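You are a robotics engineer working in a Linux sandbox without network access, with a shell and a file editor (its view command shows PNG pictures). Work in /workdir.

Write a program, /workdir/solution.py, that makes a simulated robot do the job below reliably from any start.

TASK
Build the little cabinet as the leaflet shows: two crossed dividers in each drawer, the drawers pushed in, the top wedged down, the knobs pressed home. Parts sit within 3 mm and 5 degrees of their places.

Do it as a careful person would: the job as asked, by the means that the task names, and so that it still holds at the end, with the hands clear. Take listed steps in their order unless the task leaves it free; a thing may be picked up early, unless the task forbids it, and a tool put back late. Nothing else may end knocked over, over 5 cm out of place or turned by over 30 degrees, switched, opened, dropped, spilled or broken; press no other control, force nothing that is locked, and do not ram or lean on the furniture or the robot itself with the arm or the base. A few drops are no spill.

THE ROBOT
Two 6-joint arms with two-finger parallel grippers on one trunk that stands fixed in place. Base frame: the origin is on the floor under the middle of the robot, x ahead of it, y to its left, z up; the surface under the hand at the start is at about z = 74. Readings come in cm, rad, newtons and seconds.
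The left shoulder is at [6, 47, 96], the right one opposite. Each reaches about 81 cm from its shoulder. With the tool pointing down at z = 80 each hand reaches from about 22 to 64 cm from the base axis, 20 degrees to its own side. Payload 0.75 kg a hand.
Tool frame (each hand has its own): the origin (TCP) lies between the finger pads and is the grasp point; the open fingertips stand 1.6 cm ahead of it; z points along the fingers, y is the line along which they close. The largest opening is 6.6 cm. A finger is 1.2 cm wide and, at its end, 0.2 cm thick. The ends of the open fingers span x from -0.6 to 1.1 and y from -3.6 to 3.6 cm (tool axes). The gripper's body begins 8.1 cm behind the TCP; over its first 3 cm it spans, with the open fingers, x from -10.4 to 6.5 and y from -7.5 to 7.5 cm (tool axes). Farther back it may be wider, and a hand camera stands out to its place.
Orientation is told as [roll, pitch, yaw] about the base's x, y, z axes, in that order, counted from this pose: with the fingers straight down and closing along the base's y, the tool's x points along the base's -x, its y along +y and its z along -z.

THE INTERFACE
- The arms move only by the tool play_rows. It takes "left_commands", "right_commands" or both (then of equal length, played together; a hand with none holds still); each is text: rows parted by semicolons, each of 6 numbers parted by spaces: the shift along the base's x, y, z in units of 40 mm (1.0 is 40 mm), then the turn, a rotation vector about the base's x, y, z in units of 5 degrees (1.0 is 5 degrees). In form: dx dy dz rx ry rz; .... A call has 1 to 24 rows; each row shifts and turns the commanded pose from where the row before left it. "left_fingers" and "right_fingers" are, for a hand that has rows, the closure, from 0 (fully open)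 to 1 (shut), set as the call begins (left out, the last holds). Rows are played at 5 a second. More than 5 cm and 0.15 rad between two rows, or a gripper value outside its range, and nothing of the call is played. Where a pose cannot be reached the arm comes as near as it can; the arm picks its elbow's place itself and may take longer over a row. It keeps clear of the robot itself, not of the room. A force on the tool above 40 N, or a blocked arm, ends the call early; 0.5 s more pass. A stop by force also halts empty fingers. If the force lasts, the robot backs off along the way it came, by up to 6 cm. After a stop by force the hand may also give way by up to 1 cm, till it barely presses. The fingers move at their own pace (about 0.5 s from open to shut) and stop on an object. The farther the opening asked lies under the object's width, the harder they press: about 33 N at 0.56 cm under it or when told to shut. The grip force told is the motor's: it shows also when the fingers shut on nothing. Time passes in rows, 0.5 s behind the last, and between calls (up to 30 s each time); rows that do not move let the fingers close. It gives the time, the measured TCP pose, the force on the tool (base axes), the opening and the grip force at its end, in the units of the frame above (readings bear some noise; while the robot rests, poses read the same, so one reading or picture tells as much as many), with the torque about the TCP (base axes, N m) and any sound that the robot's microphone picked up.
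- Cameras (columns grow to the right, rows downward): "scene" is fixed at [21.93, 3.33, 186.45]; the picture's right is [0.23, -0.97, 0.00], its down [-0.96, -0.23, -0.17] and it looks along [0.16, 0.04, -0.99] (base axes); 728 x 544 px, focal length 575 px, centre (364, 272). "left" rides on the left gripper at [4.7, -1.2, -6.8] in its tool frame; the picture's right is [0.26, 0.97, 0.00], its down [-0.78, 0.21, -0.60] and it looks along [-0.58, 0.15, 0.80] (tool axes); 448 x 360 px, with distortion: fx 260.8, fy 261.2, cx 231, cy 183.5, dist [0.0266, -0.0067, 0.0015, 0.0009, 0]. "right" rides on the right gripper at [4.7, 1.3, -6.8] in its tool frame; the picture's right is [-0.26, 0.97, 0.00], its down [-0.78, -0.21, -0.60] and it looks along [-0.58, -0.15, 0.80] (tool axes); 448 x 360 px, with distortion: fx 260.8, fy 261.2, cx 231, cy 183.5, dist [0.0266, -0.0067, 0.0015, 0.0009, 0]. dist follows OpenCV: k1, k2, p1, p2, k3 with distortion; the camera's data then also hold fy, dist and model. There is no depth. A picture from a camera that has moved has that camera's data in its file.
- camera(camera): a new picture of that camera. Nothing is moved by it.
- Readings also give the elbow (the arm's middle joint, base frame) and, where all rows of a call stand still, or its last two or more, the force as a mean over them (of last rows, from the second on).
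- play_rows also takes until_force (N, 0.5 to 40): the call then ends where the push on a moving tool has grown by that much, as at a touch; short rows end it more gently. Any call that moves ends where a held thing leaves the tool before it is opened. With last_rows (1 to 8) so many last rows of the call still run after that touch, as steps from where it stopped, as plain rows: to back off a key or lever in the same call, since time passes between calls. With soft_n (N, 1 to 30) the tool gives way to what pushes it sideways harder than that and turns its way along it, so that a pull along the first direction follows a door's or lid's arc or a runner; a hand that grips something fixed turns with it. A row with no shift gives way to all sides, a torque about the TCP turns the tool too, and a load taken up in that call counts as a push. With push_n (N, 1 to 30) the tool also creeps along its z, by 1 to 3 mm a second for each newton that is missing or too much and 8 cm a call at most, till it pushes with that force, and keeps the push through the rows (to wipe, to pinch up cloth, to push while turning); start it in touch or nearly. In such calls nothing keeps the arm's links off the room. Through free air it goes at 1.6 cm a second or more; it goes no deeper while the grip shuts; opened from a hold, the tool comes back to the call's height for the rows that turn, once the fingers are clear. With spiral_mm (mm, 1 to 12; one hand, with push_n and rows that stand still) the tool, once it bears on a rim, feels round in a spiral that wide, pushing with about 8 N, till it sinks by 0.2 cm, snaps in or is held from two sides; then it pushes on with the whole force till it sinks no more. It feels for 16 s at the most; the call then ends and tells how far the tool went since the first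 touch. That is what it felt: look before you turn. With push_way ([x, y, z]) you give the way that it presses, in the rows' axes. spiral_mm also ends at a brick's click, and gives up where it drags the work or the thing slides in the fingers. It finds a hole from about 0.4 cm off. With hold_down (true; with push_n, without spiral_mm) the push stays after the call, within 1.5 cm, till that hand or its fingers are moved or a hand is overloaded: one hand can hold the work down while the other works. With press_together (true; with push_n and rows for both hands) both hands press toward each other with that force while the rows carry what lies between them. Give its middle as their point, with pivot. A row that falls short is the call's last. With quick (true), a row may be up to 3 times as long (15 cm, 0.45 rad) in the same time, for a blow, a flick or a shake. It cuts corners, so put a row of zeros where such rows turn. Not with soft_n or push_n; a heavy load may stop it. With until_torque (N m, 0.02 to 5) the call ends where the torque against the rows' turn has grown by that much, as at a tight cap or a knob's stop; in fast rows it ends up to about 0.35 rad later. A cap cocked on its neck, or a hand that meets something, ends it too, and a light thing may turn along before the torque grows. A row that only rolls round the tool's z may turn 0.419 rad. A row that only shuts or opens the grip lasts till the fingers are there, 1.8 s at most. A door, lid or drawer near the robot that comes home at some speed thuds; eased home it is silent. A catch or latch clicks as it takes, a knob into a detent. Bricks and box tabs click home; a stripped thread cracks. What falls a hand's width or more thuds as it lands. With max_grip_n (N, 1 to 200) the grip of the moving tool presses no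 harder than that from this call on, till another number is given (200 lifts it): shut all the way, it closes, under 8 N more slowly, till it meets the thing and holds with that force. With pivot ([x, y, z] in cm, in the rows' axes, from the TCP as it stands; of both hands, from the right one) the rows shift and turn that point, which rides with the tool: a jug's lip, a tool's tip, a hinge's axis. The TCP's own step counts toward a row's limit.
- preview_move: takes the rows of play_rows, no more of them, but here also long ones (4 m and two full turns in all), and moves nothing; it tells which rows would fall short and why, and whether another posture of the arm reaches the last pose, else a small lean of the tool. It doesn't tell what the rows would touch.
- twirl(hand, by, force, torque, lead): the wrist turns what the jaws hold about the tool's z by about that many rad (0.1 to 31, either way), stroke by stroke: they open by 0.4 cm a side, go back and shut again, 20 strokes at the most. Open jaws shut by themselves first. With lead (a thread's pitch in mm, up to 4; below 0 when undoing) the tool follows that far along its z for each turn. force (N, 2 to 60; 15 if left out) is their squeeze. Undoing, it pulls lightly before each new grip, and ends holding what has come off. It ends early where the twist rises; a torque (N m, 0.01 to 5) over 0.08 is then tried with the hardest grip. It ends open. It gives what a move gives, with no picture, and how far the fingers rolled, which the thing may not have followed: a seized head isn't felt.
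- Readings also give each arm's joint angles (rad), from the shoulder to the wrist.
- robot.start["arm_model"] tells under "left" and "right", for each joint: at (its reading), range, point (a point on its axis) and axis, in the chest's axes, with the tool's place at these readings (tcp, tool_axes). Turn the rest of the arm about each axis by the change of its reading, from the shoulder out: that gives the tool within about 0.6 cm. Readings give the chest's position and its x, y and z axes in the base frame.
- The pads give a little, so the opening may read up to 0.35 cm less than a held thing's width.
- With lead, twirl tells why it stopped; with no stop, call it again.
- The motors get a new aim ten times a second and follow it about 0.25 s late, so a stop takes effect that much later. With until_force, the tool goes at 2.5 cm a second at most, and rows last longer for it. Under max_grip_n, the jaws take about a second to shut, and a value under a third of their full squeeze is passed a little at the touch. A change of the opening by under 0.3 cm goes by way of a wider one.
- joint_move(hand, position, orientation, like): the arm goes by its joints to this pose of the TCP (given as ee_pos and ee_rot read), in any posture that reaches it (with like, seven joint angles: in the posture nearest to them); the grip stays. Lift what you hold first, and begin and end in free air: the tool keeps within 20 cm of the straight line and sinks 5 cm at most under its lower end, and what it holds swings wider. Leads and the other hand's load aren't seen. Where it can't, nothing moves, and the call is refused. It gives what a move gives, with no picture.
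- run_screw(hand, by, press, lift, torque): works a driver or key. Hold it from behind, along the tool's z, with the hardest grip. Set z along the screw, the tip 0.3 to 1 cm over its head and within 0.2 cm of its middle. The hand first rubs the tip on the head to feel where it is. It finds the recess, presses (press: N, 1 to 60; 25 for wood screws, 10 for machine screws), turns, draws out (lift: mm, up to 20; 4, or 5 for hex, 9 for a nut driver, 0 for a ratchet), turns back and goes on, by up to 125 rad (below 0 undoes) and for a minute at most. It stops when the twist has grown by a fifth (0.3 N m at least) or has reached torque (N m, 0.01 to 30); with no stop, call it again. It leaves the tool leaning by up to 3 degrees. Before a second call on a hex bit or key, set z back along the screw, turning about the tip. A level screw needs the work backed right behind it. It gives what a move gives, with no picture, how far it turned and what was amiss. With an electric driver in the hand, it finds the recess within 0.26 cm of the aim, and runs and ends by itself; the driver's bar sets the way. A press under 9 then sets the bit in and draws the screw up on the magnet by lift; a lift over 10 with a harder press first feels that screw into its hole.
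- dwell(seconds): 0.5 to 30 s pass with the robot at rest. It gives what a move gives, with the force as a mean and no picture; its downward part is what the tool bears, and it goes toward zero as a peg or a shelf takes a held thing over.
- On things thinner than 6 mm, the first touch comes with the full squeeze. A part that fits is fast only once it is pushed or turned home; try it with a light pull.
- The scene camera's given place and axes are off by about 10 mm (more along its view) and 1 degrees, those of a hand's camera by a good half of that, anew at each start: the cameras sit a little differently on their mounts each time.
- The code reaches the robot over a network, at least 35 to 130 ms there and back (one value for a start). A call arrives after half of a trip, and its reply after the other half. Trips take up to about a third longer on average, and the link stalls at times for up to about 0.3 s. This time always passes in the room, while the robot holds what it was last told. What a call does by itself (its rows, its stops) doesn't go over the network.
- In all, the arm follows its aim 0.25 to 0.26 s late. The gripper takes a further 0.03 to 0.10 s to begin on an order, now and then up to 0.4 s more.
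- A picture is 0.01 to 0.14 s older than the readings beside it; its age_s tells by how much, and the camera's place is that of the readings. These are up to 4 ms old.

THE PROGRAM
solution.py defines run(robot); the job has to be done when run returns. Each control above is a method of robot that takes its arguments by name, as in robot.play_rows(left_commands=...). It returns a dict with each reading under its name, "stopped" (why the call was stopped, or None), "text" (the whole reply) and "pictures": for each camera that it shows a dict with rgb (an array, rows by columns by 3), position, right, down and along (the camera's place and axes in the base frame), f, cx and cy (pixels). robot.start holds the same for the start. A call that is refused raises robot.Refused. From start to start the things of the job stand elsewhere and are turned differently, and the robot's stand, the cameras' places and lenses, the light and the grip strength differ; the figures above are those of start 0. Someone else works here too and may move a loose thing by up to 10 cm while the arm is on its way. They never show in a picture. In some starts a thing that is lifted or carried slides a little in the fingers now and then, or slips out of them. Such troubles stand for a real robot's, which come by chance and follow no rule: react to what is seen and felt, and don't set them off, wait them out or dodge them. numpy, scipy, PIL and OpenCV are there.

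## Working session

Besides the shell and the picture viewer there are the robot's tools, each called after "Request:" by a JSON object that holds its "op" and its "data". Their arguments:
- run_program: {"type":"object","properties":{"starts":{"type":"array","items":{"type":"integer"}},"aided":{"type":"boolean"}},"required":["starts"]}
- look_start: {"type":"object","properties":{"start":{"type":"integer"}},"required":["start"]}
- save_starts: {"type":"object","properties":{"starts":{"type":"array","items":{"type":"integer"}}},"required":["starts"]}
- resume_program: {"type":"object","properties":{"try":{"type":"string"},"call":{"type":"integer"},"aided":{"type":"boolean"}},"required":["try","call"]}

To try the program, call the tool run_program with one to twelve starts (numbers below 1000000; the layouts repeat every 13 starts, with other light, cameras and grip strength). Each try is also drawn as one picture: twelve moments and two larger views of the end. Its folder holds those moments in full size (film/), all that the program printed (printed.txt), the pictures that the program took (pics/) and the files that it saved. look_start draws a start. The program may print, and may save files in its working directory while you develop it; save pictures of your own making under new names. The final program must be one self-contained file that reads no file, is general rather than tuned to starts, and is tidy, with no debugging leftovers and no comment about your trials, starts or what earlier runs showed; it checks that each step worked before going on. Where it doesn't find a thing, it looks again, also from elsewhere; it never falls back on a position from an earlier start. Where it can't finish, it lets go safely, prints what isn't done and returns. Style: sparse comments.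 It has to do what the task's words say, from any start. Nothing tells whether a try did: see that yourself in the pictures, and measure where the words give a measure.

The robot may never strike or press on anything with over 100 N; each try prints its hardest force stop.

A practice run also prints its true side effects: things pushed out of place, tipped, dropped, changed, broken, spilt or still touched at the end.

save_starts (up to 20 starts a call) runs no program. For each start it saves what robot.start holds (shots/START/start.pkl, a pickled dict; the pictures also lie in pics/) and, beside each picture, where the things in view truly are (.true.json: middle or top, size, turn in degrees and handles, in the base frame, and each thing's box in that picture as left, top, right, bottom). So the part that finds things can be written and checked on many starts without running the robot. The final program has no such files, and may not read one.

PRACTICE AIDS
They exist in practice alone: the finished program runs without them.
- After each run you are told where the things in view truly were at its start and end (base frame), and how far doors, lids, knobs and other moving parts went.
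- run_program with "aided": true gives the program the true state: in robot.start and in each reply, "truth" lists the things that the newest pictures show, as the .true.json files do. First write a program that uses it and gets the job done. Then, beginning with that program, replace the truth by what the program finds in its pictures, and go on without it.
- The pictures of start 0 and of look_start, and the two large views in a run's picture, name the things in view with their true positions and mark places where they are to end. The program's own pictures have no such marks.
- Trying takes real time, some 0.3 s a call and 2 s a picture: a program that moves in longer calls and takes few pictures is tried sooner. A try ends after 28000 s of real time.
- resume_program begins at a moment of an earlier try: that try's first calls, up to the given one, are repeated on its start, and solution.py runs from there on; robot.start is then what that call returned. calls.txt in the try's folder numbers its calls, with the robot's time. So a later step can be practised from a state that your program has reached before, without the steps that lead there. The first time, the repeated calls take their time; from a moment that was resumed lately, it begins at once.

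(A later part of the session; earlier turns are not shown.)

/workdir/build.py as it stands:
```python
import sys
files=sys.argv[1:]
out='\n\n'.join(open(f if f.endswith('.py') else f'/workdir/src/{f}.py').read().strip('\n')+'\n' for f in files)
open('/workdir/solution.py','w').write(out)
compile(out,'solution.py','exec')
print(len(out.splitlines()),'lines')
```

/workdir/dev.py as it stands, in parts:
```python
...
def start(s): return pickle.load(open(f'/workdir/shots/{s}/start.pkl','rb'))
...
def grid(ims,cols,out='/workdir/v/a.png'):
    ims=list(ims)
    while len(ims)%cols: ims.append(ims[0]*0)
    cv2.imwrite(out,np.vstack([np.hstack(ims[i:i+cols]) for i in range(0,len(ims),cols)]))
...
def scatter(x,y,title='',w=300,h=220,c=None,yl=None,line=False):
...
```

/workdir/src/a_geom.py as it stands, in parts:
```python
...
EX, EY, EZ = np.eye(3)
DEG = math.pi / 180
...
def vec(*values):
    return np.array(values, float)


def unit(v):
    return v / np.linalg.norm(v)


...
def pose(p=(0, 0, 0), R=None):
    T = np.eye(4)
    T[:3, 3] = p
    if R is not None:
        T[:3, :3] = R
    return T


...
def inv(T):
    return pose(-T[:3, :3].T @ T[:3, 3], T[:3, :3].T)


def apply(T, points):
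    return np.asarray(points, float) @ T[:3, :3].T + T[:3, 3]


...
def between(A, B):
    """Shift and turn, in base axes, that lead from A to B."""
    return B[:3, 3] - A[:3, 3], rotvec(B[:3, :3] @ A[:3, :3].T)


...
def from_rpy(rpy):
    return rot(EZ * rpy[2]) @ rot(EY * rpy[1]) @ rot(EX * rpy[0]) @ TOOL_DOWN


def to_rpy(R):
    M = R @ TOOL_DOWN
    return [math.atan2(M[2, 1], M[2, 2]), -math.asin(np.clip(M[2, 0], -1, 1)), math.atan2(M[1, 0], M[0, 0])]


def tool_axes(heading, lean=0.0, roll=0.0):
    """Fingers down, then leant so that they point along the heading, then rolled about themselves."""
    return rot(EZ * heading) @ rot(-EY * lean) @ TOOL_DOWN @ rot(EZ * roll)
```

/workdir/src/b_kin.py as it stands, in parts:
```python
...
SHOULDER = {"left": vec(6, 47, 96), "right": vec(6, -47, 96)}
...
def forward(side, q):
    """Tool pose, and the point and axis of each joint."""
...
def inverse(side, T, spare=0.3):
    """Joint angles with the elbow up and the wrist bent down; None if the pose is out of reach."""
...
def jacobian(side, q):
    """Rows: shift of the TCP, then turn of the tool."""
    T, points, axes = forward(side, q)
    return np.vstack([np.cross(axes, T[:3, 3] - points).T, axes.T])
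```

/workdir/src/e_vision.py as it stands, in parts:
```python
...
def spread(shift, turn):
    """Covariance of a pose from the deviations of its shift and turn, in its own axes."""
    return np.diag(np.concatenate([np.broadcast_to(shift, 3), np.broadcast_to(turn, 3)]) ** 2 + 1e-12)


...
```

View /workdir/v/a.png

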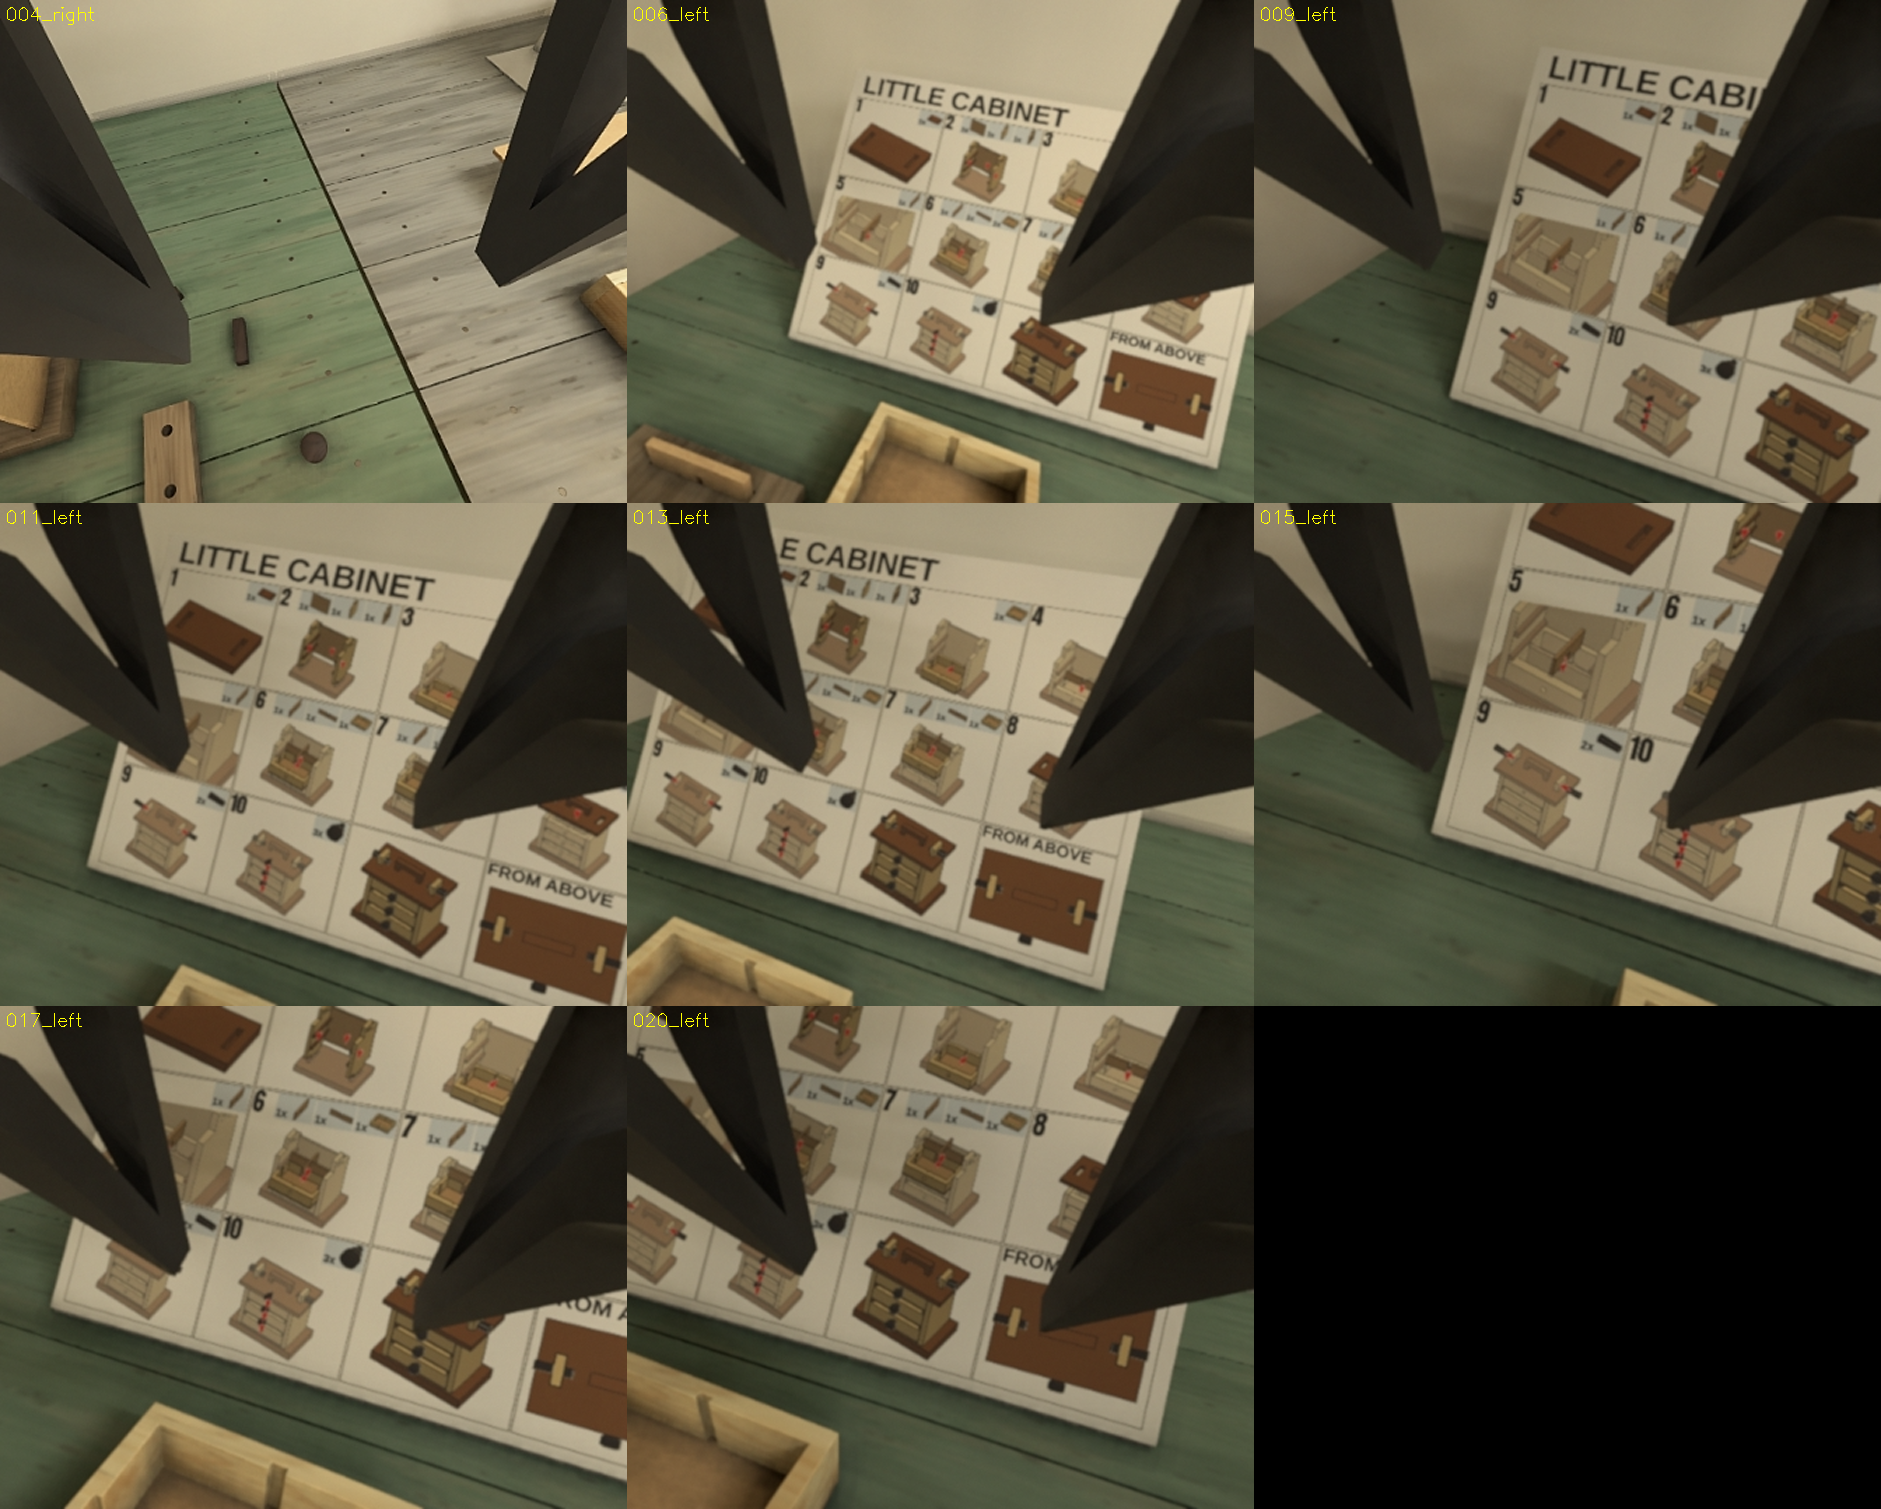

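View /workdir/v/b.png

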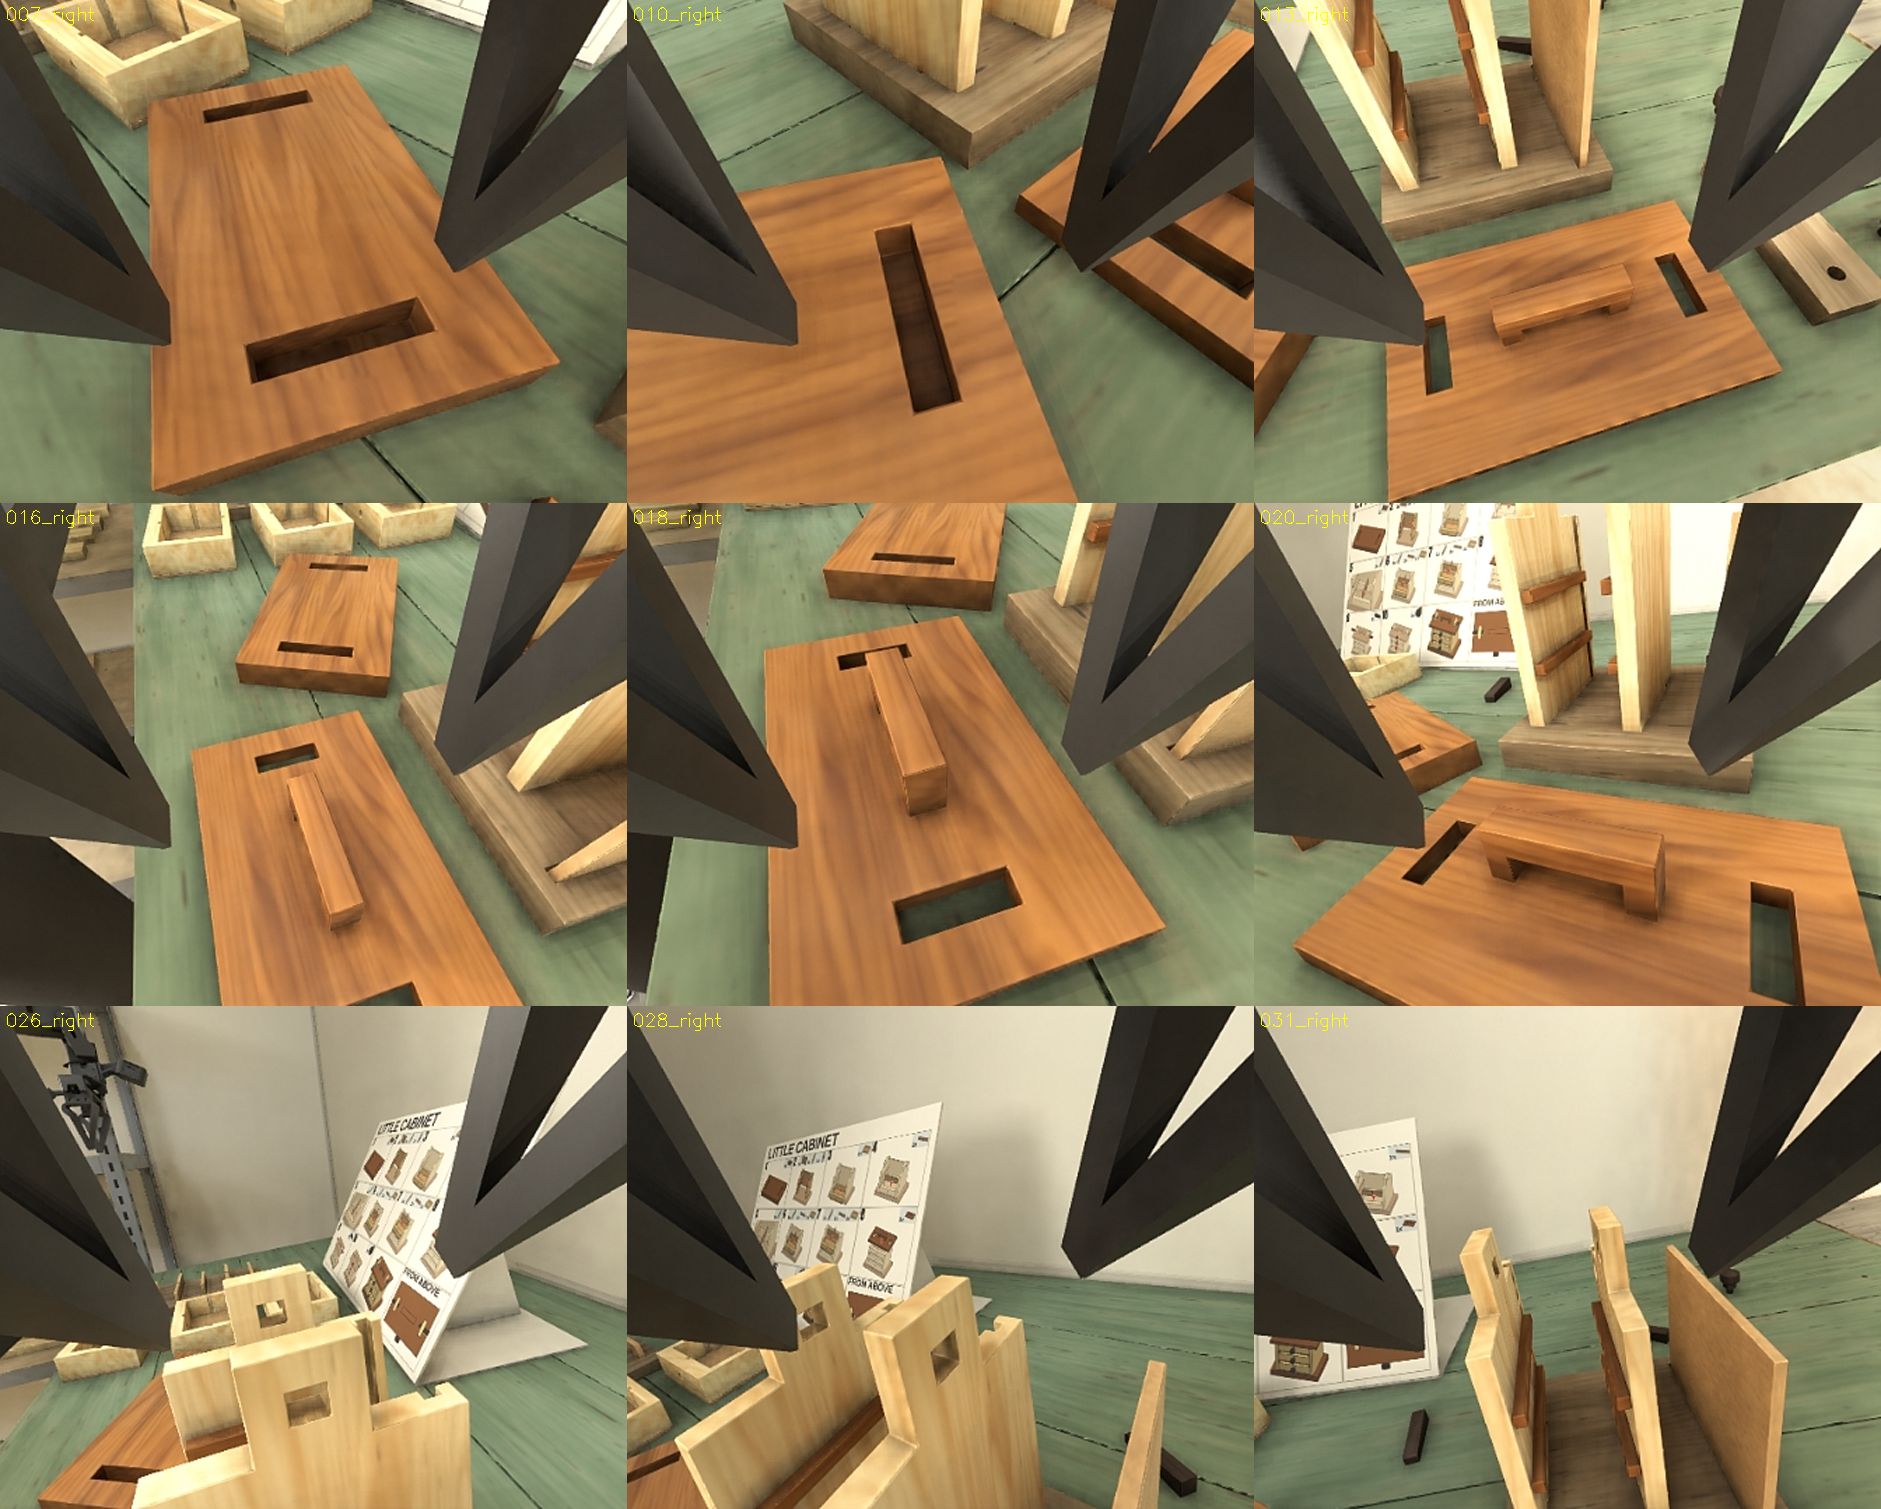

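```bash
cd /workdir && cat > k3.py <<'EOF'
exec(open('dev.py').read())
def toolT(r,h): return pose(r[h+'_ee_pos'],from_rpy(r[h+'_ee_rot']))
def grav(h,q):
    T,P,A=forward(h,q)
    ms=[(0.8,0.5*(P[1]+P[2])+0.15*(P[2]-P[1]),1),(0.73,0.5*(P[2]+P[3]),2),(0.95,apply(T,[-0.8,0,-11]),5)]
    return np.array([sum(m*9.81*np.cross(c-P[j],-EZ)@A[j]/100 for m,c,k in ms if k>=j) for j in range(6)])
def skew(v): return np.array([[0,-v[2],v[1]],[v[2],0,-v[0]],[-v[1],v[0],0]])
def feats(h,q,sg,names):
    T,P,A=forward(h,q);J=jacobian(h,q);R=T[:3,:3];F=[];S=[]
    for n in names:
        if n=='off': F.append(J);S+=[.05]*6
        if n=='base': F.append(np.block([[np.eye(3),-skew(T[:3,3]-SHOULDER[h])],[np.zeros((3,3)),np.eye(3)]]));S+=[1]*3+[.03]*3
        if n=='tool': F.append(np.kron(np.eye(2),R));S+=[.5]*3+[.03]*3
        if n=='grav': F.append(J*grav(h,q));S+=[.01]*6
        if n=='back': F.append(J*sg);S+=[.01]*6
        if n=='gsign': F.append(J*np.tanh(grav(h,q)/0.05));S+=[.01]*6
        if n=='gain': F.append(J*q);S+=[.02]*6
        if n=='sin': F+=[J*np.sin(q),J*np.cos(q)];S+=[.02]*12
        if n=='sin2': F+=[J*np.sin(2*q),J*np.cos(2*q)];S+=[.02]*12
        if n=='len': F.append(np.vstack([np.array([unit(P[2]-P[1]),unit(P[3]-P[2])]).T,np.zeros((3,2))]));S+=[.3]*2
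    return np.hstack(F),np.array(S)
for names in (['off'],['off','base'],['off','tool'],['off','grav'],['off','back'],['off','gain'],['off','sin'],['off','sin2'],['off','base','tool'],['off','base','tool','grav'],['off','base','tool','back'],['off','base','tool','gain'],['off','base','tool','sin'],['off','base','tool','grav','back','gain']):
  out=[];TH=[]
  for s in (4,2,10):
    D=pickle.load(open(f'v/kin{s}.pkl','rb'))
    for h in ('left','right'):
      rows=[];ql=None
      for hh,r,cmd,T,m,C in D:
        if hh!=h: continue
        T0=toolT(r,h);q=inverse(h,T0,0);sg=np.sign(q-ql) if ql is not None else 0*q;ql=q
        F,S=feats(h,q,sg,names);B=np.kron(np.eye(2),T[:3,:3]);C=B@C@B.T+spread(0.05,0.001)
        rows.append((F,np.r_[between(T0,T)],np.linalg.inv(C),q,T))
      H=sum(F.T@W@F for F,e,W,*_ in rows)+np.diag(1/S**2);g=sum(F.T@W@e for F,e,W,*_ in rows)
      th=np.linalg.solve(H,g)
      res=np.array([e-F@np.linalg.solve(H-F.T@W@F,g-F.T@W@e) for F,e,W,*_ in rows])
      out.append((np.sqrt(np.mean(res[:,:3]**2))*10,np.sqrt(np.mean(res[:,3:]**2))*1000));TH.append(th)
  print(names,np.round(np.array(out).T.ravel(),1))
print(np.array(TH).T)
EOF
python k3.py
```

```text
['off'] [1.8 1.7 1.3 0.7 0.7 1.2 5.4 2.9 2.2 1.9 2.9 3.4]
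['off', 'base'] [0.3 0.4 0.4 0.4 0.3 0.4 1.3 1.4 1.8 1.3 1.9 1.9]
['off', 'tool'] [1.6 1.5 1.1 0.7 0.6 1.2 5.  2.3 2.2 1.8 2.4 3.2]
['off', 'grav'] [1.7 1.5 1.1 0.7 0.7 1.  5.2 3.1 2.4 2.  2.5 3.4]
['off', 'back'] [1.7 1.6 1.2 0.6 0.7 1.2 5.4 3.  2.4 1.9 2.7 3.5]
['off', 'gain'] [1.5 1.4 0.8 0.6 0.7 1.  5.5 3.4 2.7 2.1 2.6 3.5]
['off', 'sin'] [1.5 1.3 0.8 0.6 0.7 1.  5.5 3.6 2.7 2.3 2.6 3.9]
['off', 'sin2'] [1.5 1.3 0.8 0.6 0.7 1.  5.5 3.5 2.7 2.2 2.8 3.7]
['off', 'base', 'tool'] [0.3 0.3 0.3 0.4 0.3 0.4 1.1 1.2 1.6 1.1 1.7 1.8]
['off', 'base', 'tool', 'grav'] [0.3 0.3 0.3 0.4 0.3 0.4 1.1 1.2 1.6 1.2 1.7 1.8]
['off', 'base', 'tool', 'back'] [0.3 0.3 0.3 0.4 0.2 0.4 1.2 1.2 1.6 1.1 1.6 1.8]
['off', 'base', 'tool', 'gain'] [0.3 0.3 0.3 0.4 0.3 0.4 1.1 1.3 1.5 1.2 1.6 1.8]
['off', 'base', 'tool', 'sin'] [0.3 0.3 0.3 0.4 0.3 0.4 1.1 1.2 1.5 1.1 1.6 1.8]
['off', 'base', 'tool', 'grav', 'back', 'gain'] [0.3 0.3 0.3 0.4 0.3 0.4 1.1 1.3 1.5 1.2 1.6 1.8]
[[ 0.007 -0.013  0.    -0.014  0.008  0.003]
 [-0.015 -0.006 -0.    -0.006  0.005  0.001]
 [-0.    -0.009 -0.009  0.006  0.002 -0.004]
 [-0.037  0.05   0.     0.058 -0.038 -0.015]
 [ 0.037 -0.05   0.035  0.021  0.002  0.037]
 [-0.042 -0.018  0.028  0.013  0.031  0.036]
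 [ 0.728 -1.045  0.523  0.196  0.073  0.774]
 [ 0.315 -0.274  0.055 -0.293  0.304  0.012]
 [-0.111  0.185 -0.042  0.022  0.034  0.2  ]
 [-0.004  0.002 -0.     0.001 -0.002 -0.004]
 [ 0.009  0.003  0.002  0.002 -0.005  0.001]
 [ 0.002 -0.005  0.    -0.005  0.003  0.001]
 [ 0.007  0.007 -0.003  0.011  0.002 -0.003]
 [-0.003  0.017 -0.007  0.015 -0.002 -0.012]
 [ 0.062  0.145  0.146  0.1    0.13   0.147]
 [ 0.001  0.001 -0.     0.001 -0.     0.001]
 [-0.001 -0.001 -0.002 -0.002 -0.002 -0.001]
 [-0.015 -0.006  0.01   0.005  0.011  0.013]
 [ 0.     0.     0.     0.     0.     0.   ]
 [ 0.001  0.001  0.     0.001 -0.    -0.   ]
 [-0.001 -0.    -0.    -0.004 -0.001 -0.   ]
 [ 0.     0.005  0.003  0.002 -0.001  0.002]
 [ 0.001  0.005  0.002  0.003  0.     0.003]
 [-0.002  0.001 -0.001 -0.002 -0.007  0.002]
 [-0.     0.    -0.     0.     0.     0.   ]
 [-0.     0.     0.     0.     0.     0.   ]
 [ 0.    -0.     0.     0.     0.     0.   ]
 [ 0.     0.     0.     0.     0.001  0.001]
 [-0.    -0.     0.     0.     0.001  0.   ]
 [-0.     0.001  0.001  0.     0.001  0.001]
 [ 0.001  0.001  0.001  0.001  0.001  0.001]
 [-0.004 -0.005  0.001 -0.005  0.002  0.004]
 [ 0.     0.003  0.001  0.001  0.001  0.003]
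 [ 0.     0.001  0.002  0.002  0.001  0.002]
 [ 0.002  0.004  0.002  0.001  0.     0.002]
 [ 0.     0.     0.     0.001  0.001 -0.   ]]
```

```bash
cd /workdir && head -c 5000 runs/005_start4/printed.txt; head -20 runs/005_start4/calls.txt
```

```text
0 [38.1 -8.  88. ] [37.6, -8.2, 86.34] [-0.007, -0.266, 0.6] [2.0, 2.2, -1.9] [0.923, 0.468, 0.0, 1.607, -0.122, 0.822, 0.396]
0 [38.2 -8.  88. ] [37.64, -8.28, 86.34] [-0.01, -0.264, 0.602] [0.0, 2.0, -2.0] [0.923, 0.468, 0.0, 1.607, -0.126, 0.824, 0.396]
0 [38.3 -8.  88. ] [37.65, -8.28, 86.36] [-0.01, -0.264, 0.602] [0.4, 0.2, -0.5] [0.923, 0.466, 0.0, 1.607, -0.126, 0.824, 0.396]
0 [38.4 -8.  88. ] [37.69, -8.3, 86.37] [-0.011, -0.265, 0.601] [-1.1, 0.4, -0.7] [0.922, 0.466, 0.0, 1.607, -0.126, 0.824, 0.396]
0 [38.5 -8.  88. ] [37.84, -8.34, 86.44] [-0.011, -0.265, 0.601] [-1.4, -1.4, -1.4] [0.918, 0.466, 0.0, 1.604, -0.126, 0.826, 0.393]
0 [38.6 -8.  88. ] [37.93, -8.29, 86.53] [-0.01, -0.267, 0.602] [-1.1, -1.9, -0.7] [0.918, 0.466, 0.0, 1.602, -0.126, 0.827, 0.391]
0 [38.5 -8.  88. ] [37.93, -8.31, 86.54] [-0.01, -0.267, 0.602] [-0.7, -0.9, -1.1] [0.918, 0.466, 0.0, 1.6, -0.126, 0.827, 0.391]
0 [38.4 -8.  88. ] [37.95, -8.29, 86.56] [-0.01, -0.267, 0.601] [0.5, 1.1, -0.6] [0.918, 0.466, 0.0, 1.6, -0.126, 0.827, 0.391]
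0 [38.3 -8.  88. ] [37.95, -8.29, 86.57] [-0.01, -0.269, 0.601] [1.0, 0.2, -0.8] [0.918, 0.466, 0.0, 1.6, -0.126, 0.827, 0.391]
0 [38.2 -8.  88. ] [37.96, -8.28, 86.57] [-0.01, -0.269, 0.601] [2.0, 1.8, -0.5] [0.918, 0.466, 0.0, 1.6, -0.126, 0.826, 0.391]
0 [38.1 -8.  88. ] [37.96, -8.29, 86.57] [-0.01, -0.269, 0.601] [2.4, 3.7, -1.6] [0.918, 0.466, 0.0, 1.602, -0.126, 0.826, 0.391]
0 [38. -8. 88.] [37.86, -8.45, 86.42] [-0.012, -0.265, 0.601] [3.2, 3.8, -0.9] [0.918, 0.466, 0.0, 1.607, -0.126, 0.826, 0.393]
0 [37.9 -8.  88. ] [37.8, -8.52, 86.32] [-0.012, -0.263, 0.599] [3.0, 3.8, 0.0] [0.918, 0.464, 0.0, 1.613, -0.127, 0.822, 0.394]
0 [37.8 -8.  88. ] [37.75, -8.49, 86.32] [-0.012, -0.263, 0.599] [3.5, 3.4, -1.0] [0.918, 0.464, 0.0, 1.613, -0.127, 0.822, 0.398]
0 [37.7 -8.  88. ] [37.61, -8.56, 86.33] [-0.012, -0.263, 0.599] [2.9, 4.0, -0.2] [0.92, 0.461, 0.0, 1.618, -0.129, 0.82, 0.4]
0 [37.6 -8.  88. ] [37.56, -8.53, 86.33] [-0.012, -0.263, 0.599] [3.2, 3.9, -1.6] [0.922, 0.461, 0.0, 1.618, -0.129, 0.82, 0.401]
0 [37.5 -8.  88. ] [37.51, -8.51, 86.33] [-0.012, -0.263, 0.599] [3.3, 3.1, -1.4] [0.923, 0.461, 0.0, 1.62, -0.131, 0.82, 0.403]
0 [37.4 -8.  88. ] [37.46, -8.49, 86.33] [-0.012, -0.263, 0.599] [3.5, 3.8, -1.0] [0.923, 0.461, 0.0, 1.62, -0.131, 0.82, 0.403]
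0 [37.5 -8.  88. ] [37.45, -8.49, 86.34] [-0.012, -0.263, 0.599] [2.9, 3.2, -0.7] [0.923, 0.459, 0.0, 1.62, -0.131, 0.82, 0.403]
0 [37.6 -8.  88. ] [37.44, -8.49, 86.34] [-0.012, -0.263, 0.599] [0.7, 1.4, -0.9] [0.925, 0.459, 0.0, 1.62, -0.131, 0.82, 0.405]
0 [37.7 -8.  88. ] [37.44, -8.49, 86.36] [-0.012, -0.263, 0.599] [1.1, 2.1, -0.9] [0.925, 0.459, 0.0, 1.62, -0.131, 0.82, 0.405]
0 [37.8 -8.  88. ] [37.44, -8.48, 86.37] [-0.012, -0.263, 0.599] [0.7, 2.0, -1.0] [0.925, 0.459, 0.0, 1.62, -0.131, 0.82, 0.405]
0 [37.9 -8.  88. ] [37.43, -8.49, 86.38] [-0.012, -0.263, 0.599] [-0.3, 0.1, -2.3] [0.925, 0.459, 0.0, 1.62, -0.131, 0.822, 0.405]
0 [38. -8. 88.] [37.42, -8.5, 86.39] [-0.014, -0.262, 0.6] [-1.3, -1.5, -0.5] [0.925, 0.459, 0.0, 1.62, -0.129, 0.824, 0.401]
1 [38.  -7.9 88. ] [37.5, -8.41, 86.49] [-0.012, -0.266, 0.6] [-1.6, -1.8, -0.7] [0.925, 0.459, 0.0, 1.616, -0.129, 0.824, 0.401]
1 [38.  -7.8 88. ] [37.52, -8.4, 86.5] [-0.012, -0.266, 0.6] [-1.5, -1.8, -1.7] [0.925, 0.459, 0.0, 1.616, -0.129, 0.824, 0.401]
1 [38.  -7.7 88. ] [37.61, -8.3, 86.68] [-0.01, -0.271, 0.599] [-1.5, -2.0, -1.5] [0.925, 0.459, 0.0, 1.609, -0.129, 0.826, 0.401]
1 [38.  -7.6 88. ] [37.68, -8.16, 86.83] [-0.01, -0.272, 0.599] [-1.3, -2.6, 0.3] [0.925, 0.459, 0.0, 1.604, -0.129, 0.827, 0.401]
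1 [38.  -7.5 88. ] [37.76, -8.06, 86.98] [-0.011, -0.274, 0.599] [-3.2, -2.7, -0.4] [0.925, 0.459, 0.0, 1.599, -0.129, 0.831, 0.401]
1 [38.  -7.4 88. ] [37.77, -8.04, 87.0] [-0.009, -0.274, 0.599] [-2.2, -3.2, 0.5] [0.925, 0.459, 0.0, 1.599, -0.129, 0.831, 0.401]
1 [38.  -7.5 88. ] [37.78, -8.02, 87.0] [-0.008, -0.276, 0.599] [-3.0, -3.1, 0.8] [0.925, 0.459, 0.0, 1.597, -0.129, 0.831, 0.401]
1 [38.  -7.6 88. ] [37.78, -8.01, 87.01] [-0.008, -0.276, 0.599] [-1.2, -2.1, -0.1] [0.925, 0.459, 0.0, 1.597, -0.129, 0.831, 0.401]
1 [38.  -7.7 88. ] [37.78, -8.01, 87.02] [-0.008, -0.276, 0.599] [-0.2, 0.6, 1.2] [0.925, 0.459, 0.0, 1.597, -0.129, 0.831, 0.401]
1 [38.  -7.8 88. ] [37.79, -7.99, 87.02] [-0.008, -0.278, 0.599] [0.8, 1.4, 0.2] [0.925, 0.459, 0.0, 1.597, -0.129, 0.829, 0.401]
1 [38.  -7.9 88. ] [37.78, -8.01, 86.98] [-0.008, -0.278, 0.599] [1.4, 2.2, 1.1] [0.925, 0.459, 0.0, 1.599, -0.129, 0.827, 0.401]
1 [38. -8. 88.] [37.69, -8.14, 86.8] [-0.009, -0.274, 0.599] [1.6, 2.1, 0.6] [0.925, 0.459, 0.0, 1.606, -0.129, 0.824, 0.401]
1 [38.  -8.1 88. ] [37.65, -8.19, 86.73] [-0.011, -0.272, 0.6] [1.5, 2.2, -0.2] [0.925, 0.459, 0.0, 1.607, -0.129, 0.824, 0.401]
1 [38.  -8.2 88. ] [37.56, -8.32, 86.55] [-0.01, -0.27, 0.602] [1.3, 2.9, -0.6] [0.925, 0.459, 0.0, 1.614, -0.129, 0.82, 0.401]
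1 [38.  -8.3 88. ] [37.56, -8.33, 86.54] [-0.01, -0.27, 0.602] [2.3, 3.2, 1 1.8 s joint_move
2 3.4 s joint_move
3 3.5 s camera
4 4.3 s play_rows
5 5.1 s play_rows
6 5.2 s camera
7 5.9 s play_rows
8 6.7 s play_rows
9 6.8 s camera
10 7.5 s play_rows
11 8.3 s play_rows
12 8.4 s camera
13 9.2 s play_rows
14 9.9 s play_rows
15 10.0 s camera
16 10.8 s play_rows
17 11.5 s play_rows
18 11.6 s camera
19 12.4 s play_rows
20 13.1 s play_rows
```

```bash
cd /workdir && cat > x3.py <<'EOF'
import pickle
def run(robot):
    rng=np.random.default_rng(int(robot.start['left_ee_pos'][0]*100))
    log=[];cmd={};qc={}
    H=('left','right')
    def jm(h,T):
        r=robot.joint_move(hand=h,position=[float(x) for x in T[:3,3]],orientation=[float(x) for x in to_rpy(T[:3,:3])])
        cmd[h]=T;qc[h]=inverse(h,T);return r
    def play(tag,seq):
        a={}
        for h in H:
            rows=[]
            for q in seq[h]:
                T=forward(h,q)[0];s,t=between(cmd[h],T);cmd[h]=T;qc[h]=q
                rows.append(' '.join('%.6f'%x for x in [*(s/4),*(t/DEG/5)]))
            a[h+'_commands']=';'.join(rows)
        r=robot.play_rows(**a)
        log.append((tag,seq,{k:v for k,v in r.items() if k!='pictures'}))
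    for p,R in (((42,20,104),(-0.6,0.3,0)),((35,44,84),(0,0,0)),((45,14,106),(0,0.8,0))):
        jm('left',pose(p,tool_axes(*R)));jm('right',pose((p[0],-p[1],p[2]),tool_axes(-R[0],R[1],0)))
        home=dict(qc)
        for i in range(50):
            seq={}
            for h in H:
                d=np.exp(rng.uniform(np.log(1.5),np.log(30),6))*1e-3*np.sign(rng.normal(size=6)-(qc[h]-home[h])/0.04)
                seq[h]=[qc[h]+d]
            play('step',seq)
            if i%10==0: play('wait',{h:[qc[h]]*8 for h in H})
        for n in (1,3,8):
          for i in range(12):
            seq={}
            for h in H:
                q=home[h]+rng.normal(size=6)*0.002;d=0.025*rng.choice([-1,1],6)*vec(1,1,1,.6,.6,.8)
                seq[h]=[(q-d+qc[h])/2,q-d,q-d,q-d]+[q-d*(1-(k+1)/n) for k in range(n)]
            play(f're{n}',seq)
        for hold in (1,2):
          for i in range(8):
            seq={}
            for h in H:
                q=home[h]+rng.normal(size=6)*0.004;d=rng.choice([-1,1],6)*vec(1,1,1,.6,.6,.8)
                A=np.linspace(0.02,0.002,20//hold)
                seq[h]=[q+d*a*(-1)**k for k,a in enumerate(A) for _ in range(hold)]+[q]
            play(f'di{hold}',seq)
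    pickle.dump(log,open('log.pkl','wb'))
EOF
python build.py a_geom b_kin x3.py
```

```text
191 lines
```

Request:
{"op": "run_program", "data": {"starts": [4,15]}}

```text
start 4: the program ran to its end; ended at 627 s after 327 calls; force stops 0; side effects: none; picture: runs/007_start4/film.png
truly, at the start (base frame, cm): cabinet foot middle [42.3, 7.9, 75.1], turned 63.0 degrees; cabinet side middle [51.3, -7.9, 83.7], turned -90.0 degrees; cabinet side middle [51.3, -14.1, 83.7], turned -90.0 degrees; cabinet back middle [51.3, -19.7, 81.0], turned 0.0 degrees; cabinet top middle [34.1, -15.0, 76.0], turned -90.0 degrees; tusk wedge middle [65.7, -19.2, 74.6], turned -130.0 degrees; tusk wedge middle [56.9, 3.7, 74.6], turned 7.0 degrees; drawer box middle [31.7, 29.1, 75.8], turned -96.0 degrees; long divider middle [30.6, 44.0, 76.1], turned -90.0 degrees; short divider middle [35.0, 44.0, 76.1], turned -90.0 degrees; drawer box middle [45.0, 27.7, 75.8], turned -89.0 degrees; long divider middle [39.6, 44.0, 76.1], turned -90.0 degrees; short divider middle [44.0, 44.0, 76.1], turned -90.0 degrees; drawer box middle [58.2, 27.5, 75.8], turned -90.0 degrees; long divider middle [48.6, 44.0, 76.1], turned -90.0 degrees; short divider middle [53.0, 44.0, 76.1], turned -90.0 degrees
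truly, at the end (base frame, cm): cabinet foot middle [42.3, 7.9, 75.1], turned 63.0 degrees; cabinet side middle [51.3, -7.9, 83.7], turned -90.0 degrees; cabinet side middle [51.3, -14.1, 83.7], turned -90.0 degrees; cabinet back middle [51.3, -19.7, 81.0], turned 0.0 degrees; cabinet top middle [34.1, -15.0, 76.0], turned -90.0 degrees; tusk wedge middle [65.7, -19.2, 74.6], turned -130.0 degrees; tusk wedge middle [56.9, 3.7, 74.6], turned 7.0 degrees; drawer box middle [31.7, 29.1, 75.8], turned -96.0 degrees; long divider middle [30.6, 44.0, 76.1], turned -90.0 degrees; short divider middle [35.0, 44.0, 76.1], turned -90.0 degrees; drawer box middle [45.0, 27.7, 75.8], turned -89.0 degrees; long divider middle [39.6, 44.0, 76.1], turned -90.0 degrees; short divider middle [44.0, 44.0, 76.1], turned -90.0 degrees; drawer box middle [58.2, 27.5, 75.8], turned -90.0 degrees; long divider middle [48.6, 44.0, 76.1], turned -90.0 degrees; short divider middle [53.0, 44.0, 76.1], turned -90.0 degrees

start 15: the program ran to its end; ended at 642 s after 327 calls; force stops 0; side effects: none; picture: runs/007_start15/film.png
truly, at the start (base frame, cm): cabinet foot middle [45.1, 6.9, 75.1], turned -82.0 degrees; cabinet side middle [51.3, -7.9, 83.7], turned -90.0 degrees; cabinet side middle [51.3, -14.1, 83.7], turned -90.0 degrees; cabinet back middle [51.3, -19.7, 81.0], turned 0.0 degrees; cabinet top middle [34.2, -15.9, 76.0], turned -87.0 degrees; tusk wedge middle [62.3, -24.1, 74.6], turned 17.0 degrees; tusk wedge middle [62.6, 10.8, 74.6], turned -61.0 degrees; drawer box middle [31.8, 26.3, 75.8], turned -81.0 degrees; long divider middle [30.6, 44.0, 76.1], turned -90.0 degrees; short divider middle [35.0, 44.0, 76.1], turned -90.0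 degrees; drawer box middle [44.8, 25.9, 75.8], turned -86.0 degrees; long divider middle [39.6, 44.0, 76.1], turned -90.0 degrees; short divider middle [44.0, 44.0, 76.1], turned -90.0 degrees; drawer box middle [60.5, 27.6, 75.8], turned -91.0 degrees; long divider middle [48.6, 44.0, 76.1], turned -90.0 degrees; short divider middle [53.0, 44.0, 76.1], turned -90.0 degrees
truly, at the end (base frame, cm): cabinet foot middle [45.1, 6.9, 75.1], turned -82.0 degrees; cabinet side middle [51.3, -7.9, 83.7], turned -90.0 degrees; cabinet side middle [51.3, -14.1, 83.7], turned -90.0 degrees; cabinet back middle [51.3, -19.7, 81.0], turned 0.0 degrees; cabinet top middle [34.2, -15.9, 76.0], turned -87.0 degrees; tusk wedge middle [62.3, -24.1, 74.6], turned 17.0 degrees; tusk wedge middle [62.6, 10.8, 74.6], turned -61.0 degrees; drawer box middle [31.8, 26.3, 75.8], turned -81.0 degrees; long divider middle [30.6, 44.0, 76.1], turned -90.0 degrees; short divider middle [35.0, 44.0, 76.1], turned -90.0 degrees; drawer box middle [44.8, 25.9, 75.8], turned -86.0 degrees; long divider middle [39.6, 44.0, 76.1], turned -90.0 degrees; short divider middle [44.0, 44.0, 76.1], turned -90.0 degrees; drawer box middle [60.5, 27.6, 75.8], turned -91.0 degrees; long divider middle [48.6, 44.0, 76.1], turned -90.0 degrees; short divider middle [53.0, 44.0, 76.1], turned -90.0 degrees
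```

```bash
cd /workdir && cat > k4.py <<'EOF'
exec(open('dev.py').read())
def toolT(r,h): return pose(r[h+'_ee_pos'],from_rpy(r[h+'_ee_rot']))
log=pickle.load(open('runs/007_start4/log.pkl','rb'))
ims=[]
N=len(log)//3
for h in ('left','right')[1:]:
  for b in range(3):
    L=log[b*N:(b+1)*N]
    Q=np.array([inverse(h,toolT(r,h),0) for t,s,r in L]);C=np.array([s[h][-1] for t,s,r in L]);tag=np.array([t for t,s,r in L])
    E=(Q-C)*1000
    st=np.where(tag=='step')[0][1:]
    for j in range(6):
        # x: command minus previous position, y: movement
        ims.append(scatter((C[st,j]-Q[st-1,j])*1000,E[st,j],f'{b} j{j}',c=np.abs(Q[st,j]-Q[st-1,j])>0.001,h=200))
    w=np.where(tag=='wait')[0];print('creep',np.round(np.abs(Q[w]-Q[w-1]).max(0)*1000,1))
    for t in ('re1','re3','re8'):
        i=np.where(tag==t)[0];sg=np.array([np.sign(L[k][1][h][-1]-L[k][1][h][2]) for k in i])
        print(b,t,' '.join('%6.1f(%.1f)%6.1f(%.1f)|'%(E[i,j][sg[:,j]>0].mean(),E[i,j][sg[:,j]>0].std(),E[i,j][sg[:,j]<0].mean(),E[i,j][sg[:,j]<0].std()) for j in range(6)))
    for t in ('di1','di2'):
        i=np.where(tag==t)[0];print(b,t,E[i].mean(0).round(1),E[i].std(0).round(1))
grid(ims,6)
EOF
python k4.py
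```

```text
creep [0.7 1.  2.5 0.4 3.  1.6]
0 re1   -5.3(2.4)   4.3(2.3)|    1.9(2.0)  27.3(2.4)|    2.3(4.9)  18.8(4.1)|   -3.9(3.9)   3.8(3.3)|    0.5(3.2)   4.6(3.0)|   -6.5(3.8)   3.2(3.6)|
0 re3   -4.8(1.6)   5.6(2.2)|    4.7(0.9)  25.1(1.4)|    4.3(2.3)  19.9(2.2)|   -3.6(1.7)   3.0(2.6)|   -1.9(2.0)   4.0(1.5)|   -6.8(3.6)   7.3(2.0)|
0 re8   -4.3(1.2)   6.3(1.5)|    7.3(3.1)  27.2(0.9)|    1.8(2.5)  16.6(3.4)|   -2.5(2.7)   1.5(3.2)|    1.9(2.4)   5.8(3.1)|   -2.8(4.1)   5.7(2.0)|
0 di1 [ 1.2 15.8  8.9 -1.2  3.8  0.5] [1.1 2.3 3.3 2.2 3.6 2.2]
0 di2 [ 0.8 17.9  8.5 -0.6  3.5  0.8] [1.9 2.9 4.1 2.8 3.1 2.6]
creep [0.7 1.  3.9 0.6 2.4 0.8]
1 re1   -6.7(1.4)   3.2(2.0)|    1.3(5.0)  18.5(1.3)|    1.2(3.9)  15.3(3.4)|   -3.7(0.9)   2.6(3.5)|   -1.9(3.7)   3.9(3.3)|   -6.2(2.7)   2.6(2.3)|
1 re3   -8.2(2.8)   6.8(0.7)|    3.4(0.2)  20.9(1.5)|   -1.0(2.3)  11.9(2.1)|   -2.3(3.2)  -0.1(3.6)|    1.3(2.4)   3.2(2.4)|   -6.5(5.7)   6.8(3.8)|
1 re8   -9.4(2.7)   4.9(3.9)|    2.3(3.4)  19.9(2.5)|   -2.9(2.3)  13.4(2.0)|   -4.9(1.8)   4.1(2.5)|    0.5(1.1)   7.3(4.0)|   -8.7(2.6)   3.5(5.6)|
1 di1 [-0.8  3.   6.5 -0.7 10.3  0.7] [1.3 1.4 1.1 1.5 1.9 3.7]
1 di2 [1.5 3.1 7.1 0.6 9.1 0.4] [1.9 1.1 1.  1.5 2.3 2.6]
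creep [0.5 1.7 1.9 2.8 2.2 2.5]
2 re1   -4.6(1.6)   6.3(1.6)|    3.3(2.2)  28.1(2.0)|    6.6(2.3)  23.9(2.4)|   -0.4(2.5)   3.5(3.3)|   -2.2(3.5)   0.8(3.6)|   -0.4(5.5)   8.9(2.3)|
2 re3   -5.4(1.9)   4.6(0.2)|    4.0(1.2)  28.1(2.7)|    3.9(2.9)  17.9(3.4)|    0.6(1.3)   8.8(3.0)|    0.5(2.7)   4.0(3.6)|   -4.8(3.3)   2.6(3.5)|
2 re8   -5.2(1.0)   6.0(0.7)|    6.6(2.3)  27.4(2.2)|    3.4(3.7)  14.1(3.8)|   -0.9(2.4)   8.4(3.7)|    1.6(2.9)   5.5(3.0)|   -5.9(4.0)   1.9(2.6)|
2 di1 [ 1.  15.4  7.5  5.9  2.8 -3.2] [0.9 3.4 2.6 2.6 3.7 2.5]
2 di2 [-0.5 18.4  6.6  7.7  4.2 -2. ] [1.8 1.4 3.5 2.1 4.9 2.3]
```

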